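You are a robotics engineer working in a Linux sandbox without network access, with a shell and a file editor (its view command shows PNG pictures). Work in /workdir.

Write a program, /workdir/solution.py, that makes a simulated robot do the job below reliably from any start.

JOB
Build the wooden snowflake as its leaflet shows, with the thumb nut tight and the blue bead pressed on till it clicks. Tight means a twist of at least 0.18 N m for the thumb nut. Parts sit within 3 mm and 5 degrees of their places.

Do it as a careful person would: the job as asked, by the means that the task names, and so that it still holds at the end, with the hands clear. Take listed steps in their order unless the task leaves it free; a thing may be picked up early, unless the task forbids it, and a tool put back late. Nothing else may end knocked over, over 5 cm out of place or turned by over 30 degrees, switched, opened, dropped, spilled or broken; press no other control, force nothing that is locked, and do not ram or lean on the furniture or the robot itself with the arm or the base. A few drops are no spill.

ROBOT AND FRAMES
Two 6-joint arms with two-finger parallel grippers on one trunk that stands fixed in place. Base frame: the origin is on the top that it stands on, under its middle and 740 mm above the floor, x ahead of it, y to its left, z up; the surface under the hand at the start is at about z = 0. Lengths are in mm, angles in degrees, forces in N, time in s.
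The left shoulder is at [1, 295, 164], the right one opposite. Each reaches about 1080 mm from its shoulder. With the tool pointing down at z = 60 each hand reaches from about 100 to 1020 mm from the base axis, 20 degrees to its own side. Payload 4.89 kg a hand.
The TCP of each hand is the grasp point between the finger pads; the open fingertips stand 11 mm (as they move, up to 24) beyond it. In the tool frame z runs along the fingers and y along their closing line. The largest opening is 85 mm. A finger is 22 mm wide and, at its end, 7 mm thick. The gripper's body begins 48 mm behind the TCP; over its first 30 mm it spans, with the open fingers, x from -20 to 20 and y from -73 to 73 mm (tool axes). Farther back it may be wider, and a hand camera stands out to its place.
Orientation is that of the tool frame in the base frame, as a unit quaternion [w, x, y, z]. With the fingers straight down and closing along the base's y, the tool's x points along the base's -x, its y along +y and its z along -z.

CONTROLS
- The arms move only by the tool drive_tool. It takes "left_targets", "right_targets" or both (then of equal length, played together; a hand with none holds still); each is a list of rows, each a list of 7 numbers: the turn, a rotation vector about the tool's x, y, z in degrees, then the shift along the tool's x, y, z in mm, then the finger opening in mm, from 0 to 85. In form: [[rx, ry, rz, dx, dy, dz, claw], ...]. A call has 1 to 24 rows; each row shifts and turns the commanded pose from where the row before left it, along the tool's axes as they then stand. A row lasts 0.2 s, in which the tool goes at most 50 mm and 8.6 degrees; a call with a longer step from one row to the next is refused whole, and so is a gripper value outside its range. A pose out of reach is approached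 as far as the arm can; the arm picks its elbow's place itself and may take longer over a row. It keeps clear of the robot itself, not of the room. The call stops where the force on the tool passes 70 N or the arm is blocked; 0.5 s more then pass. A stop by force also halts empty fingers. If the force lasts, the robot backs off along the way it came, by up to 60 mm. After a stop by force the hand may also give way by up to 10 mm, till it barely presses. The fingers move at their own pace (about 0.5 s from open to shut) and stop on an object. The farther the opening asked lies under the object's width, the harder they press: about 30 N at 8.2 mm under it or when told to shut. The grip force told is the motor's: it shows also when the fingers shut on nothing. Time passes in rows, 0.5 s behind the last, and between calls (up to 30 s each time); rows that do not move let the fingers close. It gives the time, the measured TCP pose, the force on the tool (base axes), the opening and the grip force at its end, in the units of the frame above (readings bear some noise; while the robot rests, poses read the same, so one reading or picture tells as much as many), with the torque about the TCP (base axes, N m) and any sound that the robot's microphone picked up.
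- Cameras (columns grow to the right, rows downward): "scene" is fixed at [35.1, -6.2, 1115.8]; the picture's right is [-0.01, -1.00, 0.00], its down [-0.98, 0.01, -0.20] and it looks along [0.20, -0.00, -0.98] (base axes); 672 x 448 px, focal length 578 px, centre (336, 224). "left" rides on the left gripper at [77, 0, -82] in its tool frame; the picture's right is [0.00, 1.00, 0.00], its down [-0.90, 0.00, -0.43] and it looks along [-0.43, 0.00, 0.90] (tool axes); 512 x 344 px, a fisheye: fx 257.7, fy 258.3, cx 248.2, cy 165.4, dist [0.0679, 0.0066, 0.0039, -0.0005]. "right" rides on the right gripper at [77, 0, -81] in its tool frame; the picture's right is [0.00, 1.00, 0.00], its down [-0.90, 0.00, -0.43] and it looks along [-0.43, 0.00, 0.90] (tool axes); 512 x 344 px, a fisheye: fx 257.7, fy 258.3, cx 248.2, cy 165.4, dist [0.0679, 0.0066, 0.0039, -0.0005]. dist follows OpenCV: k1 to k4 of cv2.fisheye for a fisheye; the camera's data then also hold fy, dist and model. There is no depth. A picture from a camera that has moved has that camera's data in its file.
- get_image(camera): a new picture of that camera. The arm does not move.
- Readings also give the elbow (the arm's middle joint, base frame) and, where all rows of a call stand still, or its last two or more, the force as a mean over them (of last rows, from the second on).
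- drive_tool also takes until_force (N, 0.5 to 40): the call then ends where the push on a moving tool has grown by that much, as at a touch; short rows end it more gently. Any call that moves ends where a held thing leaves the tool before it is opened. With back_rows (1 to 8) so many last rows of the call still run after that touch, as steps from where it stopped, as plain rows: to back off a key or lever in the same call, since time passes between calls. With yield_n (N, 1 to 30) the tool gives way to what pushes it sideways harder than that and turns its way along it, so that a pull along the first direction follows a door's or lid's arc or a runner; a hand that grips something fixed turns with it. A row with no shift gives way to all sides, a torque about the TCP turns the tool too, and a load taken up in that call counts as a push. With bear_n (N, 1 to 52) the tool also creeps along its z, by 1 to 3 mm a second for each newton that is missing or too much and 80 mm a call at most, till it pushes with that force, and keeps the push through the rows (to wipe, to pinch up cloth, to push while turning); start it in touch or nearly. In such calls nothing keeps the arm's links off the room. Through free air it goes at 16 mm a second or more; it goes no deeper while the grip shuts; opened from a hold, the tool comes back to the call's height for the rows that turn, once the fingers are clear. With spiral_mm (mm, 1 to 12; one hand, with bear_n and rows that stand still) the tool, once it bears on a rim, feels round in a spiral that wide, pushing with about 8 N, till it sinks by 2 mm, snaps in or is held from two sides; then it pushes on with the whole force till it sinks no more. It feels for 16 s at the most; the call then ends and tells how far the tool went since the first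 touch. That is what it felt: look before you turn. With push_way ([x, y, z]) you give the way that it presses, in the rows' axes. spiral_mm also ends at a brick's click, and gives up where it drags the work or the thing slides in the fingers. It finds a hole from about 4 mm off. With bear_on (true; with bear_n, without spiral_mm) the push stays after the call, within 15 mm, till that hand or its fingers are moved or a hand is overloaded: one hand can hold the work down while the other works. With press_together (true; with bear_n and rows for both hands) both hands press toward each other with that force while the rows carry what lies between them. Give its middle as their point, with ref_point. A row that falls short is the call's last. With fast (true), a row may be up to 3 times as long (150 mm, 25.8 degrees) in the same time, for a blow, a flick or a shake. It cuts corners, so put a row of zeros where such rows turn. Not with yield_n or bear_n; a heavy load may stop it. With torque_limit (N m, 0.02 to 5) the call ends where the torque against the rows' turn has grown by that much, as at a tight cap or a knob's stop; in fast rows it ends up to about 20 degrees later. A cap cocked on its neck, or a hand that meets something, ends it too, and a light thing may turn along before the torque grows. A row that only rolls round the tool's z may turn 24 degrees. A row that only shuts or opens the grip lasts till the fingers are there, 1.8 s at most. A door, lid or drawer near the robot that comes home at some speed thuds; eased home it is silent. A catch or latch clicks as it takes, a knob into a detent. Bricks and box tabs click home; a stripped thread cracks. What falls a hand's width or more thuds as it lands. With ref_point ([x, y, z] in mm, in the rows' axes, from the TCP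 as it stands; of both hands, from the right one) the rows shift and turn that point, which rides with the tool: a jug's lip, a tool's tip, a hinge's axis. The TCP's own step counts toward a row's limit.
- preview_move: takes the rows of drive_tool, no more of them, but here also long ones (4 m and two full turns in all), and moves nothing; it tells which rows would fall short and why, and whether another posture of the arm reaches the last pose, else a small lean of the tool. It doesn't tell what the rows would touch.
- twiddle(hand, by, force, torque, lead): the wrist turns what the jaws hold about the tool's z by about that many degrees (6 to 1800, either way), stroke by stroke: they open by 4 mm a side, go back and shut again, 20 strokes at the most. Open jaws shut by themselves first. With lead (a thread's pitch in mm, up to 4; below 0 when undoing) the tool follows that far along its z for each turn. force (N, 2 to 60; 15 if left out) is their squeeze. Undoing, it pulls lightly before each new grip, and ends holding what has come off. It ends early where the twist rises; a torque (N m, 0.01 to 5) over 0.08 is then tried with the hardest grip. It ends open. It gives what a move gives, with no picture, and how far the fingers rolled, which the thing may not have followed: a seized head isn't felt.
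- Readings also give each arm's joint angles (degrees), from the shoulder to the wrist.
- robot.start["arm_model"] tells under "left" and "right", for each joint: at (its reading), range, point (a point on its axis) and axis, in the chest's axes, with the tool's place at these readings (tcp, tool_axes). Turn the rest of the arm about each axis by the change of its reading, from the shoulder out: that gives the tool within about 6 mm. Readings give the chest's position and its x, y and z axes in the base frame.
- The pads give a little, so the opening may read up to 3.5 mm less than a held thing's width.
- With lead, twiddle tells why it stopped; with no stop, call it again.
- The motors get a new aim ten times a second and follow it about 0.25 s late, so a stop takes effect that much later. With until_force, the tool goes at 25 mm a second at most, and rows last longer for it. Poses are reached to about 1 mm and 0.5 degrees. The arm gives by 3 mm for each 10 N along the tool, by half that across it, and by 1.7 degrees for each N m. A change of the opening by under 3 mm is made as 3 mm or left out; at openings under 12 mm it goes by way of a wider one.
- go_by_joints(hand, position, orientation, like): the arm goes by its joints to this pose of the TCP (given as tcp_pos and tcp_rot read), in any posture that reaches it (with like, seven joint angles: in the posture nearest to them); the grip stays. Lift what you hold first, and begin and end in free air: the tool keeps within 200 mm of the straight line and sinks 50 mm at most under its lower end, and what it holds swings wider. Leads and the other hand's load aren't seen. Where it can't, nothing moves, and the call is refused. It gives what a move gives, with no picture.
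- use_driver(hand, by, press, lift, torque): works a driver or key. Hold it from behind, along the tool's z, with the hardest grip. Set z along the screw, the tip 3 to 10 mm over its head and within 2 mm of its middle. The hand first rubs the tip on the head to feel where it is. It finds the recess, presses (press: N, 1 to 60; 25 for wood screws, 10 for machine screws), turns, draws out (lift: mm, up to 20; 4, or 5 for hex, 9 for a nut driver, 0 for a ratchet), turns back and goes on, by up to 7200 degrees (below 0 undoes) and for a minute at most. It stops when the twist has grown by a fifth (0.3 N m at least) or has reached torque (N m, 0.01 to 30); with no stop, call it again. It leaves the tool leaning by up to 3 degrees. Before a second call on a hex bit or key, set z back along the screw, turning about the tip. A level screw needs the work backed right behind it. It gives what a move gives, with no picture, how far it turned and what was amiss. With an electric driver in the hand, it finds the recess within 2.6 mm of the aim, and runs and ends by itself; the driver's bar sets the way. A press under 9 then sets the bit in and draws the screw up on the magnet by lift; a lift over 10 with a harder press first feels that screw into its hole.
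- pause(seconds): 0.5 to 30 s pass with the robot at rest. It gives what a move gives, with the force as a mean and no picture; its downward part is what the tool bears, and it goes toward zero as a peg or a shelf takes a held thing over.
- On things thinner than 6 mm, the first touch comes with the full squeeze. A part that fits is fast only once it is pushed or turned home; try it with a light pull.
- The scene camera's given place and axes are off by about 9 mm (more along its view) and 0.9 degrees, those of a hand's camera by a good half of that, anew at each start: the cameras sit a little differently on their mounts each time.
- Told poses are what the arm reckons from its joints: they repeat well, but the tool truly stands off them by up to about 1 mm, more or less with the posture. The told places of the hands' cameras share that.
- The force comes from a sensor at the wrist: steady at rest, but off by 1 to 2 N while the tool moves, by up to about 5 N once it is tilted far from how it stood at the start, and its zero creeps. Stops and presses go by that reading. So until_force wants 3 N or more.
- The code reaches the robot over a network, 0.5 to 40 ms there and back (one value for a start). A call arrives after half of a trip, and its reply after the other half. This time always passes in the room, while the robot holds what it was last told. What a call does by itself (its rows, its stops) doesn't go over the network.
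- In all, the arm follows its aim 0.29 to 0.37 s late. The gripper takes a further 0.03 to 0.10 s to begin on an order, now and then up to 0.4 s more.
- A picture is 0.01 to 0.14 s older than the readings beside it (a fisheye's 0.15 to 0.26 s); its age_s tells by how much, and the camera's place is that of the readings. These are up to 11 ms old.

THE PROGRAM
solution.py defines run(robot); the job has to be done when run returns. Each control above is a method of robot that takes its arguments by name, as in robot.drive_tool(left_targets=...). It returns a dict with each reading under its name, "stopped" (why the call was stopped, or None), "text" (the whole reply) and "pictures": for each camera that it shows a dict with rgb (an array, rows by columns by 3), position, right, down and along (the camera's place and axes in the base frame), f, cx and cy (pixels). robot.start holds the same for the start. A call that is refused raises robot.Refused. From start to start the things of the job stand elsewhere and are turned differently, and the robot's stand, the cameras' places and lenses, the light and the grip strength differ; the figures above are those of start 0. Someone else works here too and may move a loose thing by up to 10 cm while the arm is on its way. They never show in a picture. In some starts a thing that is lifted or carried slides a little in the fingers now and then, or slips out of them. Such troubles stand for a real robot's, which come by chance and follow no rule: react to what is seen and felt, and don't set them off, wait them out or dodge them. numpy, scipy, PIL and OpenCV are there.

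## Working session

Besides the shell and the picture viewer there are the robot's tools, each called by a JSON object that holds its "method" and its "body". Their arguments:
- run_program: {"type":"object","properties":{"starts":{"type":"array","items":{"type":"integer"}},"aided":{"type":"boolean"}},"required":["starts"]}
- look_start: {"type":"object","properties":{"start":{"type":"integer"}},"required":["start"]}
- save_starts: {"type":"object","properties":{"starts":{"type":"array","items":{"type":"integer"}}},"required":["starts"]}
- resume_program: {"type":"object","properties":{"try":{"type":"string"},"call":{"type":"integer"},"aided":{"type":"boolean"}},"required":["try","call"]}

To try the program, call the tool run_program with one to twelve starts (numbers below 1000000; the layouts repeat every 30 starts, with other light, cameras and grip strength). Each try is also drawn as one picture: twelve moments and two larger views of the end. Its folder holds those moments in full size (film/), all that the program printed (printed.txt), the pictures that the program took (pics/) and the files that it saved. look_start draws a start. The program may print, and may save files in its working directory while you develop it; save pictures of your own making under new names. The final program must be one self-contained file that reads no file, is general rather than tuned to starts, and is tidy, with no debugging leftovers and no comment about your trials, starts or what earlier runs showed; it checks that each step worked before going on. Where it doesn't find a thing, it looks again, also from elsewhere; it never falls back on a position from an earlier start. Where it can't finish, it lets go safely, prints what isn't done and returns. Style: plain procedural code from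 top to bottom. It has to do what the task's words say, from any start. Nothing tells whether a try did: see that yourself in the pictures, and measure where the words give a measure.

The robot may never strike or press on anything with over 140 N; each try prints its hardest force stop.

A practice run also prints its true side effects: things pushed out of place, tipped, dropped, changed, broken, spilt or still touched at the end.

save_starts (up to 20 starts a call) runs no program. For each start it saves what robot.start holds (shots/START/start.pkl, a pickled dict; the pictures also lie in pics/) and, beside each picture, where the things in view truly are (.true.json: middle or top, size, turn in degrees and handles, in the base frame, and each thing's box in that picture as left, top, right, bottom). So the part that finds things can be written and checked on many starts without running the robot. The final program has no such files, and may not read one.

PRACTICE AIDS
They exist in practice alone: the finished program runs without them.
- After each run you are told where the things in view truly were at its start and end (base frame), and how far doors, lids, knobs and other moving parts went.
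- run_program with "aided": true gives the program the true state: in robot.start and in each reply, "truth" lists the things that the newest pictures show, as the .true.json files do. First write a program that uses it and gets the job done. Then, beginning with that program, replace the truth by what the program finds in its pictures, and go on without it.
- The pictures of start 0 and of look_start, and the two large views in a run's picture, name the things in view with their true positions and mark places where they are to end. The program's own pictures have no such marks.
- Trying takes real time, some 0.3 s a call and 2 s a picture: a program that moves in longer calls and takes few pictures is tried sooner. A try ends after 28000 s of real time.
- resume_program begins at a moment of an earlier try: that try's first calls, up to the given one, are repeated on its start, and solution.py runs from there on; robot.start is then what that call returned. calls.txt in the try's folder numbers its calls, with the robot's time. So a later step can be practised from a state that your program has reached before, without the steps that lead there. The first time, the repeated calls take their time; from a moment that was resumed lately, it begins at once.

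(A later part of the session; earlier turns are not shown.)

View /workdir/pics/a.png

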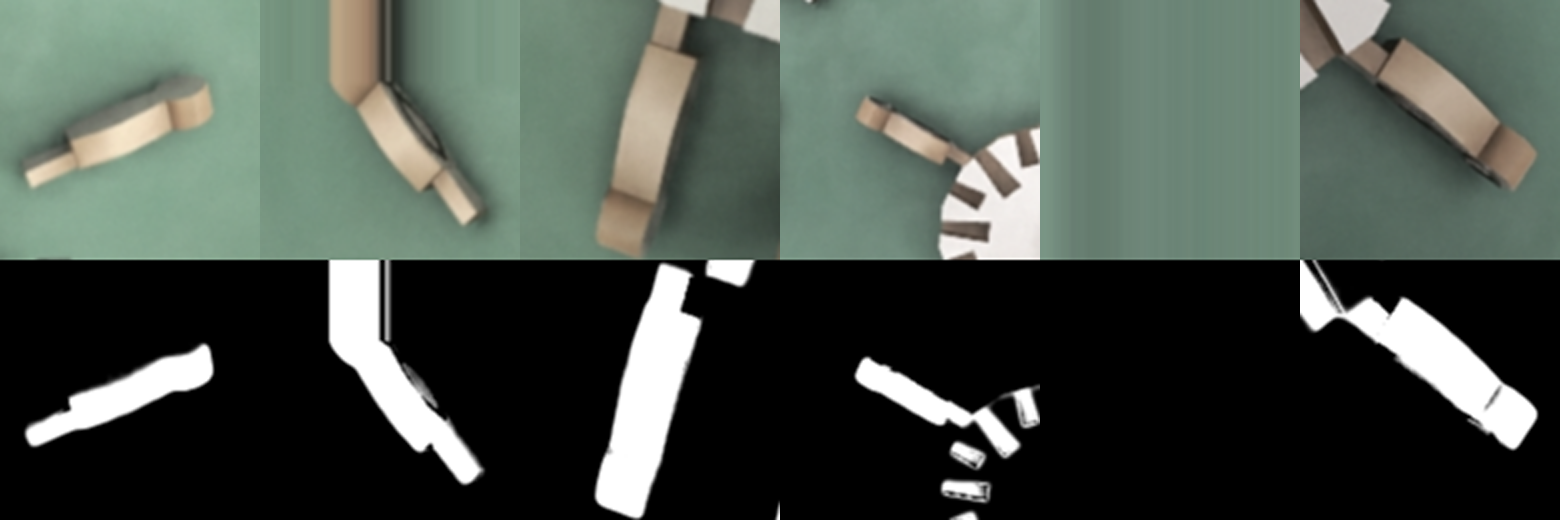

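```bash
cd /workdir && wc -l src/*.py && cat mk.sh && cat src/p1.py src/p2.py
```

```text
  195 src/p1.py
  264 src/p2.py
  195 src/p3.py
  385 src/p4.py
  117 src/p5.py
  322 src/p6.py
  242 src/p7.py
   38 src/p8.py
 1758 total
#!/bin/bash
cd /workdir; cat src/p[1-8].py "$@" > solution.py; python -m py_compile solution.py
"""Builds the wooden snowflake: long arms, short arms, cover, thumb nut, bead.

Lengths are in mm and angles in degrees. A thing on the table is a dict with
its "kind" and its "pose" (x, y, yaw); an arm's yaw points from tenon to head.
A hand's pose is a pair of the TCP's position and the tool's axes (columns).
"""
import itertools
import re

import cv2
import numpy as np
from scipy import ndimage
from scipy.optimize import least_squares
from scipy.sparse.csgraph import dijkstra
from scipy.spatial.transform import Rotation


# ---------------------------------------------------------------- geometry

UP = np.array([0.0, 0.0, 1.0])


def unit(v):
    return v / np.linalg.norm(v, axis=-1, keepdims=True)


def wrap(angle, period=360.0):
    return (angle + period / 2) % period - period / 2


def heading(angle):
    a = np.radians(angle)
    return np.stack([np.cos(a), np.sin(a), 0 * a], -1)


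def bearing(v):
    return np.degrees(np.arctan2(v[..., 1], v[..., 0]))


def turn(vector):
    """Rotation matrix of a rotation vector."""
    flat = np.radians(vector).reshape(-1, 3)
    return Rotation.from_rotvec(flat).as_matrix().reshape(*np.shape(vector), 3)


def turn_between(a, b):
    """The rotation vector, in a's own axes, that takes the axes a to b."""
    return np.degrees(Rotation.from_matrix(np.swapaxes(a, -1, -2) @ b).as_rotvec())


def point(xy, z=0.0):
    return np.asarray(xy, float)[..., :2] @ np.eye(2, 3) + z * UP


def apart(a, b):
    return np.linalg.norm(point(a) - point(b), axis=-1)


def laid(points, pose):
    """Points of a part's own plane, with the part at this pose."""
    return np.asarray(points)[..., :2] @ turn(pose[2] * UP)[:2, :2].T + pose[:2]


def circle(radius, corners):
    return radius * heading(np.arange(corners) * 360 / corners)[:, :2]


def mirrored(half):
    half = np.array(half)
    return np.vstack([half * [1, -1], half[-2:0:-1]])


def arm_outline(flank, head_at, head_radius):
    head = [head_at, 0] + head_radius * heading(np.arange(-120, 121, 30))[:, :2]
    flank = np.array(flank)
    return np.vstack([flank * [1, -1], head, flank[::-1]])


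def hub_outline():
    sectors = []
    for k in range(16):
        depth, inner, mouth = (43.58, 5.47, 4.11) if k % 2 else (34.57, 6.28, 4.13)
        corners = [(62.03, -mouth), (depth, -inner), (depth, inner), (62.03, mouth), (62.04, 12.34)]
        sectors.append(laid(corners, (0, 0, 22.5 * k)))
    return np.vstack(sectors)


# ---------------------------------------------------------------- the kit

OUTLINE = {
    "hub": hub_outline(),
    "long": arm_outline([(-58.67, 5.79), (-30.82, 3.61), (-30.82, 7.49), (-17.84, 15.44), (-5.8, 17.73),
                         (6.13, 15.99), (20, 10.53), (33.96, 5.9)], 46.15, 12.52),
    "short": arm_outline([(-37.34, 4.97), (-18.27, 3.59), (-18.27, 5.28), (-7.55, 7.43), (0.52, 7.83),
                          (10.75, 6.41), (18.93, 4.88)], 27.52, 9.83),
    "cover": circle(54.9, 36),
    "nut": circle(13.8, 24),
    "bead": circle(9, 16),
    "hole": circle(3.3, 16)[::-1],
    "short edge": np.array([(-37.3, -6), (37.3, -6), (37.3, 6), (-37.3, 6)]),
    "long pattern": mirrored([(-26.2, 0), (-18, 7.6), (-12, 11.5), (-6, 12.8), (2, 11.5), (14, 7.9), (24, 3.2),
                              (30.3, 0), (36, 6.4), (39, 7.7), (44, 6.6), (50, 3.8), (55.3, 0)]),
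    "short pattern": mirrored([(-15, 0), (-10, 2.9), (-5, 4.6), (2, 4), (12, 1.8), (17.3, 0), (22, 5), (24, 5.6),
                               (28, 4.4), (34.7, 0)]),
}
DISCS = {    # each part as discs along its axis: place and radius
    "hub": [(0, 63.3)],
    "long": [(-53, 7), (-43, 5.5), (-32, 7), (-19, 15), (-6, 18), (8, 16), (22, 10), (33, 7), (46, 12.6)],
    "short": [(-32, 6), (-22, 5.5), (-12, 7), (0, 8), (12, 6.5), (27.5, 10)],
    "cover": [(0, 55)],
    "nut": [(0, 14)],
    "bead": [(0, 9)],
}
BEAD_SKIN = np.vstack([np.c_[circle(radius, 24), np.full(24, z)]
                       for radius, z in [(8.8, 0), *(9 * heading(np.arange(0, 90, 12))[:, :2] + [0, 9])]])
FACE = dict.fromkeys([*OUTLINE, "flake"], 12) | {"cover": 4, "bead": 9, "short edge": 14}    # the outline's height
COUNT = {"hub": 1, "long": 8, "short": 8, "cover": 1, "nut": 1, "bead": 1}
SYMMETRY = dict.fromkeys(OUTLINE, 360) | {"hub": 45, "flake": 45, "cover": 0, "nut": 0, "bead": 0, "hole": 0}
ARMS = ("long", "short")
SEAT = {"long": 93.7, "short": 81.4}    # from the stud to the middle of a fitted arm
PLAY = 0.8    # an arm goes in this far out of its seat, to clear the pocket's end
FLAKE_RADIUS, STUD_TOP, BOSS_TOP = 153, 50.0, 28.0


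def pocket_kind(pocket):
    return "short" if pocket % 2 else "long"


def pocket_pose(hub, pocket, out=0.0):
    """Where the arm of this pocket lies, or would lie if drawn out by so much."""
    yaw = hub[..., 2] + 22.5 * pocket
    return point(hub) + (SEAT[pocket_kind(pocket)] + out) * heading(yaw) + yaw[..., None] * UP


def contour(corners, step=1.5, trim=1.0):
    """Points along an outline, clear of its corners, and the outward normals there."""
    points, normals = [], []
    for a, b in zip(corners, np.roll(corners, -1, 0)):
        length = np.linalg.norm(b - a)
        count = int((length - 2 * trim) / step) + 1
        shares = np.linspace(trim, length - trim, count) / length if count > 1 else [0.5]
        points += [[*(a + s * (b - a)), 0] for s in shares]
        normals += [[(b - a)[1] / length, (a - b)[0] / length, 0]] * len(shares)
    return np.array(points), np.array(normals)


def outside_hub(kind):
    """Which points of an arm's contour stand clear of the hub once the arm is fitted."""
    return CONTOUR[kind][0][:, 0] > 65 - SEAT[kind]


def flake_contour():
    """The contour of all sixteen arms in the hub's frame, and the pocket that each point belongs to."""
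    points, normals, pockets = [], [], []
    for pocket in range(16):
        kind, spin = pocket_kind(pocket), turn(22.5 * pocket * UP)
        along, outward = (a[outside_hub(kind)][::2] for a in CONTOUR[kind])
        points += list((along + [SEAT[kind] + PLAY, 0, 0]) @ spin.T)
        normals += list(outward @ spin.T)
        pockets += [pocket] * len(along)
    return (np.array(points), np.array(normals)), np.array(pockets)


def face_contour(kind):
    """An arm's contour together with the inner edge of its engraved pattern."""
    points, normals = CONTOUR[kind + " pattern"]
    return np.vstack([points - 0.55 * normals, CONTOUR[kind][0]]), np.vstack([normals, CONTOUR[kind][1]])


CONTOUR = {kind: contour(corners) for kind, corners in OUTLINE.items()}
CONTOUR.update({kind + " pattern": face_contour(kind) for kind in ARMS})
CONTOUR["flake"], POCKET_OF = flake_contour()


def discs(kind, pose):
    """The part's footprint at one pose or at many: x, y and radius of each disc."""
    pose = np.asarray(pose, float)[..., None, :]
    along, radius = np.array(DISCS[kind], float).T
    middles = pose[..., :2] + along[:, None] * heading(pose[..., 2])[..., :2]
    return np.concatenate([middles, 0 * middles[..., :1] + radius[:, None]], -1)


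def gap(a, b):
    """The least free distance between two sets of discs or balls, or between many such sets."""
    p, q = a[..., :-1], b[..., :-1]
    squares = (p * p).sum(-1)[..., :, None] + (q * q).sum(-1)[..., None, :] - 2 * p @ np.swapaxes(q, -1, -2)
    between = np.sqrt(np.abs(squares)) - a[..., :, None, -1] - b[..., None, :, -1]
    return between.min((-1, -2), initial=1e3)


def fingertip(width):
    """How far the fingertips stand beyond the TCP at this opening."""
    return np.sqrt(57.5 ** 2 - (width / 2 - 5.5) ** 2) - 33


# ---------------------------------------------------------------- pictures

def colour_measures(rgb):
    """How green and how blue each pixel is, whatever its brightness."""
    log = np.log(cv2.GaussianBlur(rgb.astype(np.float32), (0, 0), 1.0) + 6)
    return log[..., 1] - (log[..., 0] + log[..., 2]) / 2, log[..., 2] - log[..., 0]


def mat_colour(rgb):
    """The mat's two colour measures as this camera renders them."""
    green, blue = colour_measures(rgb)
    mat = (green > 0.09) & (rgb[..., 1] > 50)
    return np.median(green[mat]), np.median(blue[mat])


def aim(view, mount):
    """Corrects the camera's told place by a shift and a turn on its mount."""
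    position, axes = view["told"]
    view["position"] = position + axes @ mount[:3]
    view["axes"] = axes @ turn(mount[3:6])


def project(view, points):
    local = (points - view["position"]) @ view["axes"]
    radius = np.hypot(local[..., 0], local[..., 1]) + 1e-9
    angle = np.minimum(np.arctan2(radius, local[..., 2]), 1.5)
    bent = angle * np.polyval([*view["dist"][::-1], 1], angle ** 2)
    return view["centre"] + view["focal"] * local[..., :2] * (bent / radius)[..., None]


def make_view(picture, pose, width, mount, colour):
    """A hand camera's picture with its geometry and the layers that the searches use."""
    left, _, right = np.linalg.svd(np.array([picture["right"], picture["down"], picture["along"]]).T)
    view = {"told": (np.array(picture["position"], float), left @ right), "dist": np.array(picture["dist"]),
            "centre": np.array([picture["cx"], picture["cy"]]), "focal": np.array([picture["f"], picture["fy"]]),
            "pose": pose}
    aim(view, mount)

    rgb = np.asarray(picture["rgb"], np.float32)
    clear = np.zeros(rgb.shape[:2], np.uint8)
    clear[3:-26, 3:-3] = 1
    tip = fingertip(width)
    for side, (x, y, z) in itertools.product((-1, 1), ((12, 10, (tip - 38, tip + 1)), (16, 32, (-70, tip - 27)))):
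        box = np.array(list(itertools.product((-x, x), (side * (width / 2 - 0.5), side * (width / 2 + y)), z)))
        corners = project(view, pose[0] + box @ pose[1].T)
        cv2.fillConvexPoly(clear, cv2.convexHull(corners.round().astype(np.int32)), 0)

    green, blue = colour_measures(rgb)
    green, blue = green - colour[0], blue - colour[1]
    mat = (green > -0.075) & (blue > -0.17) & (blue < 0.12) & (rgb[..., 1] > 25)
    light = (rgb[..., 0] + rgb[..., 2]) / 2
    weight = cv2.erode(mat.astype(np.float32), np.ones((5, 5))) + 1e-9
    level = [cv2.GaussianBlur(layer, (0, 0), 12) + 0.01 * layer.mean() for layer in (light * weight, weight)]
    view["clear"] = clear.astype(np.float32)
    view["mat"] = mat.astype(np.float32)
    view["sure mat"] = cv2.erode(view["mat"], np.ones((3, 3)))
    brighter = (light * level[1] / level[0]).astype(np.float32)
    view["wood"] = np.clip((brighter - 1.05) / 0.3, 0, 1) * ~mat
    view["blue"] = np.clip(np.minimum((blue - green) / 0.3, (blue - 0.04) / 0.14), 0, 1).astype(np.float32)
    pale = np.maximum(1.3 * rgb[..., 2] - 0.3 * rgb[..., 0], 0)    # low for the parts' brown sides, as for the mat
    view["light"] = cv2.GaussianBlur(np.log(pale + 30), (0, 0), 0.5)
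    view["other"] = -green
    view["solid"] = 1 - view["mat"]
    view["tan"] = np.clip(np.minimum((brighter - 0.6) / 0.25, (-blue - 0.13) / 0.08), 0, 1).astype(np.float32)
    lines = cv2.morphologyEx(view["light"], cv2.MORPH_BLACKHAT, np.ones((5, 5)))
    view["lines"] = np.clip(cv2.dilate(lines, cv2.getStructuringElement(cv2.MORPH_CROSS, (3, 3))) / 0.15, 0, 1)
    return view


def sample(view, layer, pixels):
    """A layer's values at these pixels, zero outside the picture."""
    flat = pixels.reshape(-1, 2)
    return ndimage.map_coordinates(view[layer], flat.T[::-1], order=1).reshape(pixels.shape[:-1])


def grid(xs, ys, z):
    return np.stack(np.broadcast_arrays(xs[:, None], ys[None, :], float(z)), -1)


# ---------------------------------------------------------------- finding and measuring parts

def stencil(outlines, yaw, cell, lined):
    """Weights that give a layer's mean inside these outlines, or on them if lined, less its mean just beside."""
    half = int((max(np.linalg.norm(o, axis=1).max() for o in outlines) + 5) / cell) + 2
    size, fine = 2 * half + 1, 3
    inside = np.zeros((size * fine, size * fine), np.uint8)
    for outline in outlines:
        corners = (laid(outline, (0, 0, yaw))[:, ::-1] / cell + half + 0.5) * fine - 0.5
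        corners = [(corners * 16).round().astype(np.int32)]
        if lined:
            cv2.polylines(inside, corners, True, 1, shift=4)
        else:
            cv2.fillPoly(inside, corners, 1, shift=4)
    away = cv2.distanceTransform(1 - inside, cv2.DIST_L2, 3) * cell / fine
    parts = [cv2.resize(m.astype(np.float32), (size, size), interpolation=cv2.INTER_AREA)
             for m in (inside, (away > (2 if lined else 0.5)) & (away < 5))]
    return parts[0] / parts[0].sum() - parts[1] / parts[1].sum()


def match(view, kind, low, high, cell, outlines=None, height=None):
    """Poses between the corners low and high where the picture looks like this part, best first."""
    xs, ys = np.arange(low[0], high[0], cell), np.arange(low[1], high[1], cell)
    pixels = project(view, grid(xs, ys, height or FACE[kind]))
    name = {"nut": "solid", "bead": "blue", "edge": "tan", "pattern": "lines"}.get(kind.split()[-1], "wood")
    layer = sample(view, name, pixels)
    if name == "wood":
        layer = np.roll(cv2.morphologyEx(layer, cv2.MORPH_CLOSE, np.ones((2, 2)), anchor=(0, 0)), (1, 1), (0, 1))
    layer = (layer - 0.5) * sample(view, "clear", pixels)
    best, yaws = np.full(layer.shape, -1.0), np.zeros(layer.shape)
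    for yaw in np.arange(0, 360 if outlines else SYMMETRY[kind] or 1, 3 if outlines or cell < 2 else 5):
        weights = stencil(outlines or [OUTLINE[kind]], yaw, cell, name == "lines")
        score = cv2.filter2D(layer, -1, weights, borderType=cv2.BORDER_CONSTANT)
        yaws[score > best] = yaw
        best = np.maximum(best, score)
    least = {"blue": 0.3, "lines": 0.35, "tan": 0.55}.get(name, 0.45)
    rows, columns = np.nonzero((best == ndimage.maximum_filter(best, int(20 / cell))) & (best > least))
    return np.c_[xs[rows], ys[columns], yaws[rows, columns]][np.argsort(-best[rows, columns])]


def posed(points, pose):
    """Points of a part's face at a full pose: x, y, yaw, height, pitch, roll."""
    axes = turn(pose[2] * UP) @ turn([pose[5], pose[4], 0])
    return points @ axes.T + [pose[0], pose[1], pose[3]]


def find_edges(view, layer, points, normals, pose, reach):
    """Where the layer drops near each contour point: the pixel, the way across and whether it is usable."""
    at = project(view, posed(points, pose))
    along = project(view, posed(points + 0.2 * np.cross(UP, normals), pose)) - at
    across = unit(np.stack([-along[:, 1], along[:, 0]], -1))
    steps = np.arange(-reach - 1.5, reach + 1.51, 0.25)
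    line = at[:, None] + steps[:, None] * across[:, None]
    values = sample(view, layer, line)
    drop = values[:, :-4] - values[:, 4:]
    rows = np.arange(len(points))
    peak = np.argmax(drop[:, 4:-4], 1) + 4
    around = peak[:, None] + np.arange(-4, 5)
    weight = np.clip(drop[rows[:, None], around] - drop[rows, peak][:, None] / 2, 1e-9, None)
    offset = (weight * steps[2:-2][around]).sum(1) / weight.sum(1)
    visible = sample(view, "clear", line[:, [4, -5]]).min(1) > 0.99
    sharp = (drop[rows, peak] > (0.045 if layer == "light" else 0.02)) & (np.abs(offset) < reach - 0.1)
    return at + offset[:, None] * across, across, visible, visible & sharp


def fit_outline(view, kind, pose, height=None, slack=1e-3, keep=None, reaches=(5, 3, 2, 1.5)):
    """Fits a part's outline to the picture's edges.

    Returns the full pose, the share of the contour that is in view and the share of that which fits.
    slack is how far height, pitch and roll may stray; keep picks contour points.
    """
    layer = "other" if kind == "nut" else "light"
    points, normals = CONTOUR[kind]
    if keep is not None:
        points, normals = points[keep], normals[keep]
    first = np.array([*pose[:3], FACE[kind] if height is None else height, 0, 0, 0.25], float)
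    spread = np.array([20, 20, 20 if SYMMETRY[kind] else 1e-3, slack, slack, slack / 2, 0.5])
    full = first.copy()
    for reach in reaches:
        edges, across, visible, usable = find_edges(view, layer, points, normals, full, reach)

        def misfit(q):
            return ((edges - project(view, posed(points, q))) * across).sum(1) - q[6]

        for _ in range(4):
            error = misfit(full)
            slope = np.array([error - misfit(full + step) for step in 0.01 * np.eye(7)]).T / 0.01
            weight = usable / (1 + (error / (0.2 * reach)) ** 2) / 0.6 ** 2
            full += np.linalg.solve((slope.T * weight) @ slope + np.diag(spread ** -2.0),
                                    (slope.T * weight) @ error + (first - full) / spread ** 2)
    fitting = usable & (np.abs(misfit(full)) < 0.7)
    return full[:6], visible.mean(), fitting.sum() / max(visible.sum(), 1)


def fit_bead(view, pose, base=0.0):
    """Fits the bead's silhouette to the blue patch there; returns what fit_outline returns."""
    full = np.array([pose[0], pose[1], 0, base, 0, 0], float)
    middle = project(view, point(pose, base + 9))
    around = middle + np.vstack([circle(radius, 8) for radius in (1, 3, 5)])
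    labels, count = ndimage.label(view["blue"] > max(0.3, sample(view, "blue", around).max() / 2))
    pixels = np.argwhere(labels)[:, ::-1]
    if not count:
        return full, 0.0, 0.0
    column, row = pixels[np.argmin(np.linalg.norm(pixels - middle, axis=1))]
    patch = np.argwhere(labels == labels[row, column])[:, ::-1]
    ways = heading(np.arange(0, 360, 15))[:, :2].T

    def misfit(q):
        return (project(view, BEAD_SKIN + point(q, base)) @ ways).max(0) - (patch @ ways).max(0) - 0.3

    result = least_squares(misfit, full[:2], bounds=(full[:2] - 8, full[:2] + 8))
    full[:2] = result.x
    visible = sample(view, "clear", project(view, BEAD_SKIN + point(full, base))).mean()
    return full, visible, np.mean(np.abs(result.fun) < 1.3)


def looks_right(view, kind, pose):
    """Tells the nut by its hole and the bead by its colour from other round things."""
    def ring(layer, radius):
        return np.median(sample(view, layer, project(view, point(circle(radius, 12) + pose[:2], FACE[kind]))))

    if kind == "nut":
        return ring("light", 1.2) < ring("light", 8.5) - 0.12
    return kind != "bead" or ring("blue", 4.5) > 0.65


def engraved(view, kind, full):
    """What share of an arm's pattern the picture shows, with the arm at this full pose."""
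    return sample(view, "lines", project(view, posed(contour(OUTLINE[kind + " pattern"])[0], full))).mean()


def lies_on_mat(view, kind, pose):
    hull = cv2.convexHull(OUTLINE[kind].astype(np.float32))[:, 0]
    points, normals = contour(hull, 5)
    pixels = project(view, posed(points + 14 * normals, [*pose, 0, 0, 0]))
    return sample(view, "mat", pixels).sum() > 0.5 * sample(view, "clear", pixels).sum()


def detect(view, kinds, taken):
    """The parts that lie flat and well in view, apart from the discs in taken."""
    place = view["position"]
    extent = min(1.7 * place[2], 520)
    cells = grid(place[0] + np.arange(-extent, extent, 10), place[1] + np.arange(-extent, extent, 10), 0)
    near = np.linalg.norm(cells[..., :2] - place[:2], axis=-1) < extent
    cells = cells[near & (sample(view, "mat", project(view, cells)) > 0.5)]
    things = []
    for kind in kinds if len(cells) else ():
        for pose in match(view, kind, cells.min(0) - 10, cells.max(0) + 10, 2.0):
            if gap(discs(kind, pose), taken) < -5 or not lies_on_mat(view, kind, pose):
                continue
            distance = np.linalg.norm(point(pose) - place)
            if kind == "bead":
                full, visible, fitting = fit_bead(view, pose)
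            else:
                reach = np.clip(900 / distance, 2.2, 5)
                _, visible, fitting = fit_outline(view, kind, pose, slack=3, reaches=(reach, reach, 2.5, 2, 1.5))
                full = fit_outline(view, kind, pose, reaches=(reach, reach, 2.5, 2))[0]
            if visible > 0.85 and fitting > 0.75 and looks_right(view, kind, full):
                plain = kind == "short" and distance < 250 and engraved(view, kind, full) < 0.45
                lie = "face down" if plain else "flat"
                things.append({"kind": kind, "pose": full[:3], "lie": lie, "distance": distance})
                taken = np.vstack([taken, discs(kind, full[:3])])
    return things


def detect_strays(view, kind, fitted):
    """Arms that have fallen badly: on their edge, or on top of other parts. fitted is the poses of those built in."""
    place, things = view["position"], []
    middle = place + view["axes"][:, 2] * place[2] / max(-view["axes"][2, 2], 0.7)
    for pose in match(view, "short edge", middle - 220, middle + 220, 1.25) if kind == "short" else ():
        if sample(view, "clear", project(view, posed(CONTOUR["short edge"][0], [*pose, 14, 0, 0]))).min() > 0.5:
            things.append({"kind": kind, "pose": pose, "lie": "on edge"})
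    for height in (17, 24):
        for pose in match(view, kind + " pattern", middle - 200, middle + 200, 1.25, height=height)[:14]:
            full, visible, fitting = fit_outline(view, kind + " pattern", pose, height, 12, reaches=(3, 3, 2.5, 2, 1.5))
            tops = posed(point(OUTLINE[kind]), full)[:, 2]
            level = place + (point(full, full[3]) - place) * (place[2] - 12) / (place[2] - full[3])
            known = any(apart(level, arm) < 6 and abs(wrap(arm[2] - full[2])) < 5 for arm in fitted)
            if (visible > 0.9 and fitting > 0.65 and engraved(view, kind, full) > 0.75 and not known
                    and 15.5 < full[3] < 36 and tops.max() > 20 and tops.min() > 2):
                things.append({"kind": kind, "pose": full[:3], "lie": "perched", "full": full})
    things = [{**thing, "distance": np.linalg.norm(point(thing["pose"]) - place)} for thing in things]
    return [thing for thing in things if thing["distance"] < 330]
```

```bash
cd /workdir && cat src/p3.py && sed -n 1,200p src/p4.py
```

```text
# ---------------------------------------------------------------- the room

HANDS = ("left", "right")
CELL = 5.0
MAP_X, MAP_Y = np.arange(-60, 1000, CELL), np.arange(-1300, 1100, CELL)
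MAP = grid(MAP_X, MAP_Y, 0)
LEAFLET_DEPTH, LEAFLET_HEIGHT, LEAFLET_LEAN = 195, 275, 29
CLUTTER_HEIGHT = 65
MAST = np.array([[0, 0, z, 55] for z in range(0, 171, 34)]
                + [[-0.216 * (z - 170), 0, z, 45] for z in range(200, 900, 40)], float)

state = {}


class Setback(Exception):
    """A step went wrong and may be tried again."""


def other(hand):
    return "right" if hand == "left" else "left"


def painted(flat, margin):
    """The map's cells that lie within this margin of these discs."""
    cells = np.zeros(MAP.shape[:2], np.uint8)
    for row, column, radius in np.round((flat - [MAP_X[0], MAP_Y[0], -margin]) / CELL).astype(int).tolist():
        cv2.circle(cells, (column, row), radius, 1, -1)
    return cells > 0


def on_map(layer, places):
    cells = np.round((places[..., :2] - MAP[0, 0, :2]) / CELL).astype(int)
    return layer[tuple(np.moveaxis(np.clip(cells, 0, np.array(layer.shape) - 1), -1, 0))]


def update_room():
    """Places the walls where the mat was seen to end, and a leaning leaflet wherever it ends early.

    Any other broad patch that is neither mat nor a part of the kit is clutter, to be kept clear of.
    """
    mat = ndimage.binary_opening(state["mat"], np.ones((6, 2)))
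    depth = np.where(mat, MAP_X[:, None], MAP_X[0]).max(0)
    back, right = ndimage.median_filter(depth, 9).max() + CELL / 2, MAP_Y[mat.any(0)][0] - CELL / 2
    strange = state["seen"] & ~state["mat"] & ~state["explained"] & (MAP[..., 0] < back) & (MAP[..., 1] > right)
    foot, leaflets = back - LEAFLET_DEPTH, []
    for columns, in ndimage.find_objects(ndimage.label(ndimage.median_filter(depth, 3) < foot + 30)[0]):
        if np.ptp(MAP_Y[columns]) > 130:
            front = np.clip(np.percentile(depth[columns], 70) + CELL / 2, foot - 40, foot + 3)
            leaflets.append((front, MAP_Y[columns][0] - CELL / 2, MAP_Y[columns][-1] + CELL / 2))
            strange[MAP_X > front - 10, columns] = False
    clutter = cv2.morphologyEx(strange.astype(np.uint8), cv2.MORPH_CLOSE, np.ones((7, 7)))
    clutter = cv2.morphologyEx(clutter, cv2.MORPH_OPEN, np.ones((13, 13)))
    state["room"] = {"back": back, "right": right, "leaflets": leaflets,
                     "clutter": CELL * np.clip(cv2.distanceTransform(1 - clutter, cv2.DIST_L2, 5) - 2, 0, 200)}


def room_gap(balls):
    """How far each ball (x, y, z, radius) keeps from the walls, the leaflets and the clutter."""
    x, y, z, radius = np.moveaxis(balls, -1, 0)
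    room, slope = state["room"], heading(-LEAFLET_LEAN)
    free = np.minimum.reduce([room["back"] - x, y - room["right"],
                              np.hypot(on_map(room["clutter"], balls), np.maximum(z - CLUTTER_HEIGHT, 0))])
    for front, low, high in room["leaflets"]:
        ahead = np.maximum((front - x) * slope[0] - z * slope[1], z - LEAFLET_HEIGHT)
        beside = np.maximum(low - y, y - high)
        outside = np.hypot(np.maximum(ahead, 0), np.maximum(beside, 0))
        free = np.minimum(free, outside + np.minimum(np.maximum(ahead, beside), 0))
    return free - radius


# ---------------------------------------------------------------- the arms of the robot

SIDE = {"left": -1.0, "right": 1.0}
JOINT_LOW, JOINT_HIGH = np.array([-165, -90, 12, -60, 15, -171]), np.array([165, 108, 160, 268, 165, 171])
NOTHING = np.zeros((0, 4))


def shoulder(hand):
    return np.array([60, -420 * SIDE[hand], 164.0])


def tool_down(yaw, lean=0.0, way=0.0):
    """Tool axes with the camera on the side opposite yaw, and the wrist leaning towards way."""
    yaw, lean, way = np.broadcast_arrays(yaw, lean, way)
    return turn(lean[..., None] * heading(way + 90.0)) @ turn(yaw[..., None] * UP) * [-1, 1, -1]


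def wrist_frame(hand, position, along):
    """The wrist's middle, the arm's heading and its plane's normal, and the last but one joint's axis."""
    wrist = position - 242 * along
    out = wrist - shoulder(hand)
    offset = np.arcsin(np.minimum(134 / np.hypot(out[..., 0], out[..., 1]), 1))
    forward = heading(bearing(out) - SIDE[hand] * np.degrees(offset))
    normal = SIDE[hand] * np.cross(UP, forward)
    return wrist, forward, normal, unit(-SIDE[hand] * np.cross(normal, along))


def wrist_roll(hand, position, axes):
    zero = -wrist_frame(hand, position, axes[..., 2])[3]
    sine = (np.cross(zero, axes[..., 0]) * axes[..., 2]).sum(-1)
    return SIDE[hand] * np.degrees(np.arctan2(sine, (zero * axes[..., 0]).sum(-1)))


def string(start, end, count, radius):
    """Balls strung from start to end."""
    start, end = np.broadcast_arrays(start, end)
    middles = start[..., None, :] + np.linspace(0, 1, count)[:, None] * (end - start)[..., None, :]
    return np.concatenate([middles, 0 * middles[..., :1] + radius], -1)


def pedestal(hand):
    return np.vstack([string(shoulder(hand) - 164 * UP, shoulder(hand) - 100 * UP, 3, 75),
                      string(shoulder(hand) - 60 * UP, shoulder(hand) + 20 * UP, 3, 60)])


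def on_tool(position, axes, balls):
    middles = position[..., None, :] + balls[:, :3] @ np.swapaxes(axes, -1, -2)
    return np.concatenate([middles, 0 * middles[..., :1] + balls[:, 3:]], -1)


def arm_shape(hand, position, axes, width):
    """The arm at these poses as balls (upper arm, forearm, wrist, fingers) and its margin to the joints' ends."""
    along = axes[..., 2]
    wrist, forward, normal, axis = wrist_frame(hand, position, along)
    base, bend = shoulder(hand), wrist - 100 * axis
    out, up = ((bend - base) * forward).sum(-1), bend[..., 2] - base[2]
    elbow = np.arccos(np.clip((out ** 2 + up ** 2 - 425 ** 2 - 392 ** 2) / (2 * 425 * 392), -1, 1))
    lift = np.arctan2(out, up) - np.arctan2(392 * np.sin(elbow), 425 + 392 * np.cos(elbow))
    pitch = (np.arctan2((axis * forward).sum(-1), axis[..., 2]) + np.pi / 2) % (2 * np.pi)
    joints = np.stack([SIDE[hand] * bearing(forward), np.degrees(lift), np.degrees(elbow),
                       np.degrees(lift + elbow + np.pi - pitch), np.degrees(np.arccos((normal * along).sum(-1))),
                       wrist_roll(hand, position, axes)], -1)
    margin = np.minimum(joints - JOINT_LOW, JOINT_HIGH - joints).min(-1)
    margin = np.minimum(4 * margin, np.linalg.norm((wrist - base)[..., :2], axis=-1) - 170)

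    top = base + 425 * (np.sin(lift)[..., None] * forward + np.cos(lift)[..., None] * UP)
    upper = np.concatenate([string(base + 70 * normal, base + 150 * normal, 2, 62),
                            string(base + 138 * normal, top + 138 * normal, 8, 53)[..., 1:, :]], -2)
    fore = np.concatenate([string(top + 30 * normal, top + 147 * normal, 3, 56),
                           string(top + 7 * normal, bend - 127 * normal, 9, 41)[..., 1:-1, :]], -2)
    gripper = np.array([(0, 0, -215, 42), (0, 0, -175, 42), (0, 0, -135, 42), (0, 0, -95, 42), (78, 0, -92, 27),
                        (45, 0, -105, 22), (0, -48, -58, 24), (0, 0, -58, 24), (0, 48, -58, 24)], float)
    distal = np.concatenate([string(bend - 140 * normal, bend, 4, 42), string(bend + 50 * axis, wrist, 2, 42),
                             on_tool(position, axes, gripper)], -2)
    fingers = np.array([(0, side * (width / 2 + y), fingertip(width) - z, radius) for side in (-1, 1)
                        for y, z, radius in ((1, 8, 11), (5, 28, 13), (14, 50, 17))])
    return upper, fore, distal, on_tool(position, axes, fingers), margin


def margins(hand, position, axes, width=85.0, neighbour=None, load=NOTHING):
    """What room is left at these poses; below zero the arm does not reach or comes too near something.

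    The columns are for the room's things, the joints' ends, the arm itself, the rest of the robot and the table.
    neighbour is the other hand's pose, its parking pose if left out; load is balls in the tool's frame.
    """
    upper, fore, distal, fingers, margin = arm_shape(hand, position, axes, width)
    load = on_tool(position, axes, load)
    ends = np.concatenate([fingers, load], -2)
    links = np.concatenate([upper, fore, distal], -2)
    whole = np.concatenate([links, ends], -2)
    beside = arm_shape(other(hand), *(neighbour or state["parking"][other(hand)]), 85.0)[:4]
    room = [room_gap(links).min(-1) - 14, room_gap(fingers).min(-1) - 4, room_gap(load).min(-1, initial=1e3) - 4]
    itself = [gap(distal, upper) - 38, gap(ends, upper) - 25,
              gap(distal, pedestal(hand)) - 42, gap(ends, pedestal(hand)) - 15]
    robot = [gap(whole, np.vstack([*beside, pedestal(other(hand))])) - 25, gap(whole, MAST) - 20]
    return np.stack([np.min(room, 0), margin, np.min(itself, 0), np.min(robot, 0),
                     (links[..., 2] - links[..., 3]).min(-1) - 22], -1)


def clearance(*arguments):
    return margins(*arguments).min(-1)


def in_sight(place, cells, hand, pose):
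    """Which of these places a camera sees past the robot's own parts, with this hand at this pose."""
    upper, fore = arm_shape(hand, *pose, 85.0)[:2]
    beside = arm_shape(other(hand), *state["aim"][other(hand)], 85.0)[:3]
    balls = np.vstack([upper, fore, *beside, MAST, pedestal("left"), pedestal("right")])
    middles = balls[:, :3] - place
    along = unit(cells - place) @ middles.T
    return ~((along > 0) & ((middles ** 2).sum(1) - along ** 2 < (balls[:, 3] + 15) ** 2)).any(-1)


def choose_parking():
    """For each hand a high pose that leaves the middle of the table to the other."""
    for hand in HANDS:
        angle, radius = (a.ravel() for a in np.meshgrid(np.arange(-60, 61, 10.0), np.arange(340, 501, 40.0)))
        positions = point(shoulder(hand), 420) + radius[:, None] * heading(-SIDE[hand] * angle)
        axes = tool_down(-SIDE[hand] * angle)
        upper, fore, distal, _, margin = arm_shape(hand, positions, axes, 85.0)
        free = np.minimum(margin, room_gap(np.concatenate([upper, fore, distal], -2)).min(-1) - 20)
        best = np.argmax(5 * np.minimum(free, 15) - np.abs(angle - 30) - np.abs(radius - 420) / 10)
        state["parking"][hand] = positions[best], axes[best]


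# ---------------------------------------------------------------- moving

CARRY = 30.0    # how far above the table a part is carried


def reading(hand, name):
    return np.array(state["reply"][f"{hand}_{name}"], float)


def measured(hand):
    return reading(hand, "tcp_pos"), Rotation.from_quat(np.roll(reading(hand, "tcp_rot"), -1)).as_matrix()


def opening(hand):
    return min(float(reading(hand, "gripper_width")), 85.0)


def pause(seconds=0.5):
    state["reply"] = state["robot"].pause(seconds=seconds)


def between(start, end, step, degrees):
    """Poses on the straight way from start to end, no more than this step and this turn apart."""
    offset, rotation = end[0] - start[0], turn_between(start[1], end[1])
    count = int(max(np.linalg.norm(offset) / step, np.linalg.norm(rotation) / degrees)) + 1
    return [(start[0] + s * offset, start[1] @ turn(s * rotation)) for s in np.arange(1, count + 1) / count]


def drive(hand, poses, width=None, **options):
    """Takes the hand through these poses, a row for each, and tells whether it got to the last."""
    if width is not None:
        state["width"][hand] = float(np.clip(width, 0, 85))
    rows, last = [], state["aim"][hand]
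    for goal in poses:
        rotation = turn_between(last[1], goal[1])
        most = 8.5 if np.abs(rotation[:2]).max() > 1e-3 else 23
        for pose in between(last, goal, 49, most):
            rows.append([*turn_between(last[1], pose[1]), *((pose[0] - last[0]) @ last[1]), state["width"][hand]])
            last = pose
    for first in range(0, len(rows), 24):
        targets = {f"{hand}_targets": np.array(rows[first:first + 24]).tolist()}
        reply = state["reply"] = state["robot"].drive_tool(**targets, **options)
        state["clicked"] |= bool(re.search("heard:.*(click|snap)", reply["text"]))
        if reply["stopped"] or "out of reach" in reply["text"]:
            state["aim"][hand] = measured(hand)
            return False
    state["aim"][hand] = measured(hand) if "bear_n" in options else last
    return True


def glide(hand, pose, width=None, step=40.0, **options):
    """A straight move."""
    return drive(hand, between(state["aim"][hand], pose, step, 8), width, **options)


def shift(hand, offset, width=None, **options):
    position, axes = state["aim"][hand]
    return glide(hand, (position + offset, axes), width, **options)


def set_fingers(hand, width):
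    return shift(hand, 0 * UP, width)


def lower_to(hand, height, force):
    """Goes straight down to this height; tells whether it got there without being resisted."""
    return shift(hand, (height - measured(hand)[0][2]) * UP, step=3.0, until_force=force)


def settle(hand, pose, width=None, tolerance=0.8):
    """A straight move, trimmed by the hand's readings."""
    arrived = glide(hand, pose, width)
    for _ in range(3):
        if not arrived:
            raise Setback("the hand was stopped short")
        position, axes = measured(hand)
        offset, rotation = pose[0] - position, turn_between(axes, pose[1])
        if np.abs(offset).max() < tolerance and np.abs(rotation).max() < 0.6:
            return
        arrived = glide(hand, (state["aim"][hand][0] + offset, state["aim"][hand][1] @ turn(rotation)))


def as_config(hand, pose):
    """A pose as position, lean and wrist roll, scaled alike; straight lines in these never wind the wrist up."""
    position, axes = pose
    swing = np.cross(axes[:, 2], UP)
    swing *= np.degrees(np.arccos(np.clip(-axes[2, 2], -1, 1))) / (np.linalg.norm(swing) + 1e-12)
    yaw = bearing(-turn(-swing) @ axes[:, 0])
    roll = wrist_roll(hand, position, axes)
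    roll += wrap(SIDE[hand] * (bearing(wrist_frame(hand, position, -UP)[1]) - yaw) - roll)
    return np.array([*position, *(4 * turn(-yaw * UP) @ swing)[:2], 2 * roll])


def as_poses(hand, configs):
    positions = configs[..., :3]
    yaw = bearing(wrist_frame(hand, positions, -UP)[1]) - SIDE[hand] * configs[..., 5] / 2
    return positions, turn(yaw[..., None] * UP) @ turn(point(configs[..., 3:5]) / 4) * [-1, 1, -1]


def load_balls(hand):
    """What the hand holds, as balls in the tool's frame."""
    held = state["held"]
    if not held or held["hand"] != hand:
        return NOTHING
    flat = discs(held["kind"], (0, 0, 0))
    if len(flat) == 1 and flat[0, 2] > 20:
        flat = np.c_[circle(flat[0, 2] - 12, 10), np.full(10, 14)]
    return np.c_[(point(flat, 6) - held["position"]) @ held["axes"], flat[:, 2]]


def travel_room(hand, configs, width):
    """The margins on a way through the air: wider to the room's things, and also above the parts and the stud."""
    positions, axes = as_poses(hand, configs)
    load = load_balls(hand)
    fingers = arm_shape(hand, positions, axes, width)[3]
    low = np.concatenate([fingers, on_tool(positions, axes, load)], -2)
    studs = np.array([[*hub["pose"][:2], 42, 16] for hub in things("hub")]).reshape(-1, 4)
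    return np.c_[margins(hand, positions, axes, width, state["aim"][other(hand)], load) - [12, 0, 0, 0, 0],
                 low[..., 2].min(-1) - CARRY - 1, gap(low, studs)]


def way_costs(nodes):
    """The cost of each straight way between these configs. A load is best kept low, and over bare mat."""
    lengths = np.linalg.norm(nodes[:, None] - nodes, axis=-1)
    if not state["held"]:
        return lengths + 20
    over = on_map(painted(footprints(), 25), np.linspace(nodes[:, None, :2], nodes[None, :, :2], 24)).mean(0)
    return lengths + 20 + 4 * np.abs(nodes[:, None, 2] - nodes[:, 2]) + 3 * over * apart(nodes[:, None], nodes)


def plan(hand, goal, width):
    """The corners of a free way to the goal. It may begin and end in a tight spot, but not linger there."""
    ends = np.array([as_config(hand, state["aim"][hand]), as_config(hand, goal)])
    tight = np.minimum(travel_room(hand, ends, width), 0) - 1.5

    def free(a, b):
        line = np.linspace(a, b, int(np.linalg.norm(b - a) / 10) + 2)
        least = tight + 0.12 * np.linalg.norm(line[:, None] - ends, axis=-1)[..., None]
        return np.all(travel_room(hand, line, width) >= np.minimum(least.min(1), -1.5))

    if free(*ends) and way_costs(ends)[0, 1] < np.linalg.norm(ends[1] - ends[0]) + 150:
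        return ends
    rng = state["random"]
    for spread in (90, 220, 50):
        vias = ends[0] + np.clip(rng.uniform(-0.2, 1.2, (300, 1)), 0, 1) * (ends[1] - ends[0])
        scale = spread * rng.uniform(0.2, 1.5, (300, 1))
        vias += scale * rng.normal(size=vias.shape) * [1, 1, 0, 0.2, 0.2, 0.4]
        vias[:, 2] += rng.exponential(scale[:, 0]) * (rng.random(300) < 0.6)
        nodes = np.vstack([ends, vias[travel_room(hand, vias, width).min(1) > 2][:130]])
        cost, checked = way_costs(nodes), set()
        while len(checked) < 900:
            before = dijkstra(cost, indices=1, return_predecessors=True)[1]
            way = [0]
            while way[-1] > 1 or len(way) == 1:
                way.append(before[way[-1]])
            if way[-1] < 0:
                break
            for a, b in zip(way, way[1:]):
                if (a, b) not in checked:
                    checked |= {(a, b), (b, a)}
                    if not free(nodes[a], nodes[b]):
                        cost[a, b] = cost[b, a] = 0
                        break
            else:
                return nodes[way]
    raise Setback(f"no free way for the {hand} hand")


def follow(hand, goal, width):
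    """Drives a planned way, slower where it is narrow and with a halt at each corner so as not to cut it."""
    widest = opening(hand) if width is None else max(opening(hand), width)
    corners, poses = plan(hand, goal, widest), []
    for a, b in zip(corners, corners[1:]):
        line = np.linspace(a, b, 61)
        positions, axes = as_poses(hand, line)
        rows = np.maximum(np.linalg.norm(np.diff(positions, axis=0), axis=1) / 45,
                          np.linalg.norm(turn_between(axes[:-1], axes[1:]), axis=1) / 8)
        rows = np.r_[0, np.cumsum(rows * np.where(travel_room(hand, line[1:], widest)[:, 0] < 12, 2, 1) + 1e-6)]
        shares = np.interp(np.linspace(0, rows[-1], int(rows[-1]) + 2)[1:], rows, np.linspace(0, 1, 61))
        poses += poses[-1:] + list(zip(*as_poses(hand, a + shares[:, None] * (b - a))))
    if not drive(hand, poses, width):
        raise Setback(f"the {hand} hand was stopped on its way")
    position, axes = measured(hand)
    if np.abs(position - goal[0]).max() > 1.2 or np.abs(turn_between(axes, goal[1])).max() > 0.7:
        state["aim"][hand] = position, axes


def park(hand):
    if np.linalg.norm(state["aim"][hand][0] - state["parking"][hand][0]) > 15:
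        follow(hand, state["parking"][hand], None)


def travel(hand, goal, width=None):
    """Takes the hand through the air to the goal, with the other hand parked."""
    park(other(hand))
    follow(hand, goal, width)


def effort(hand, positions, axes):
    """A rough cost of getting the hand to these poses."""
```

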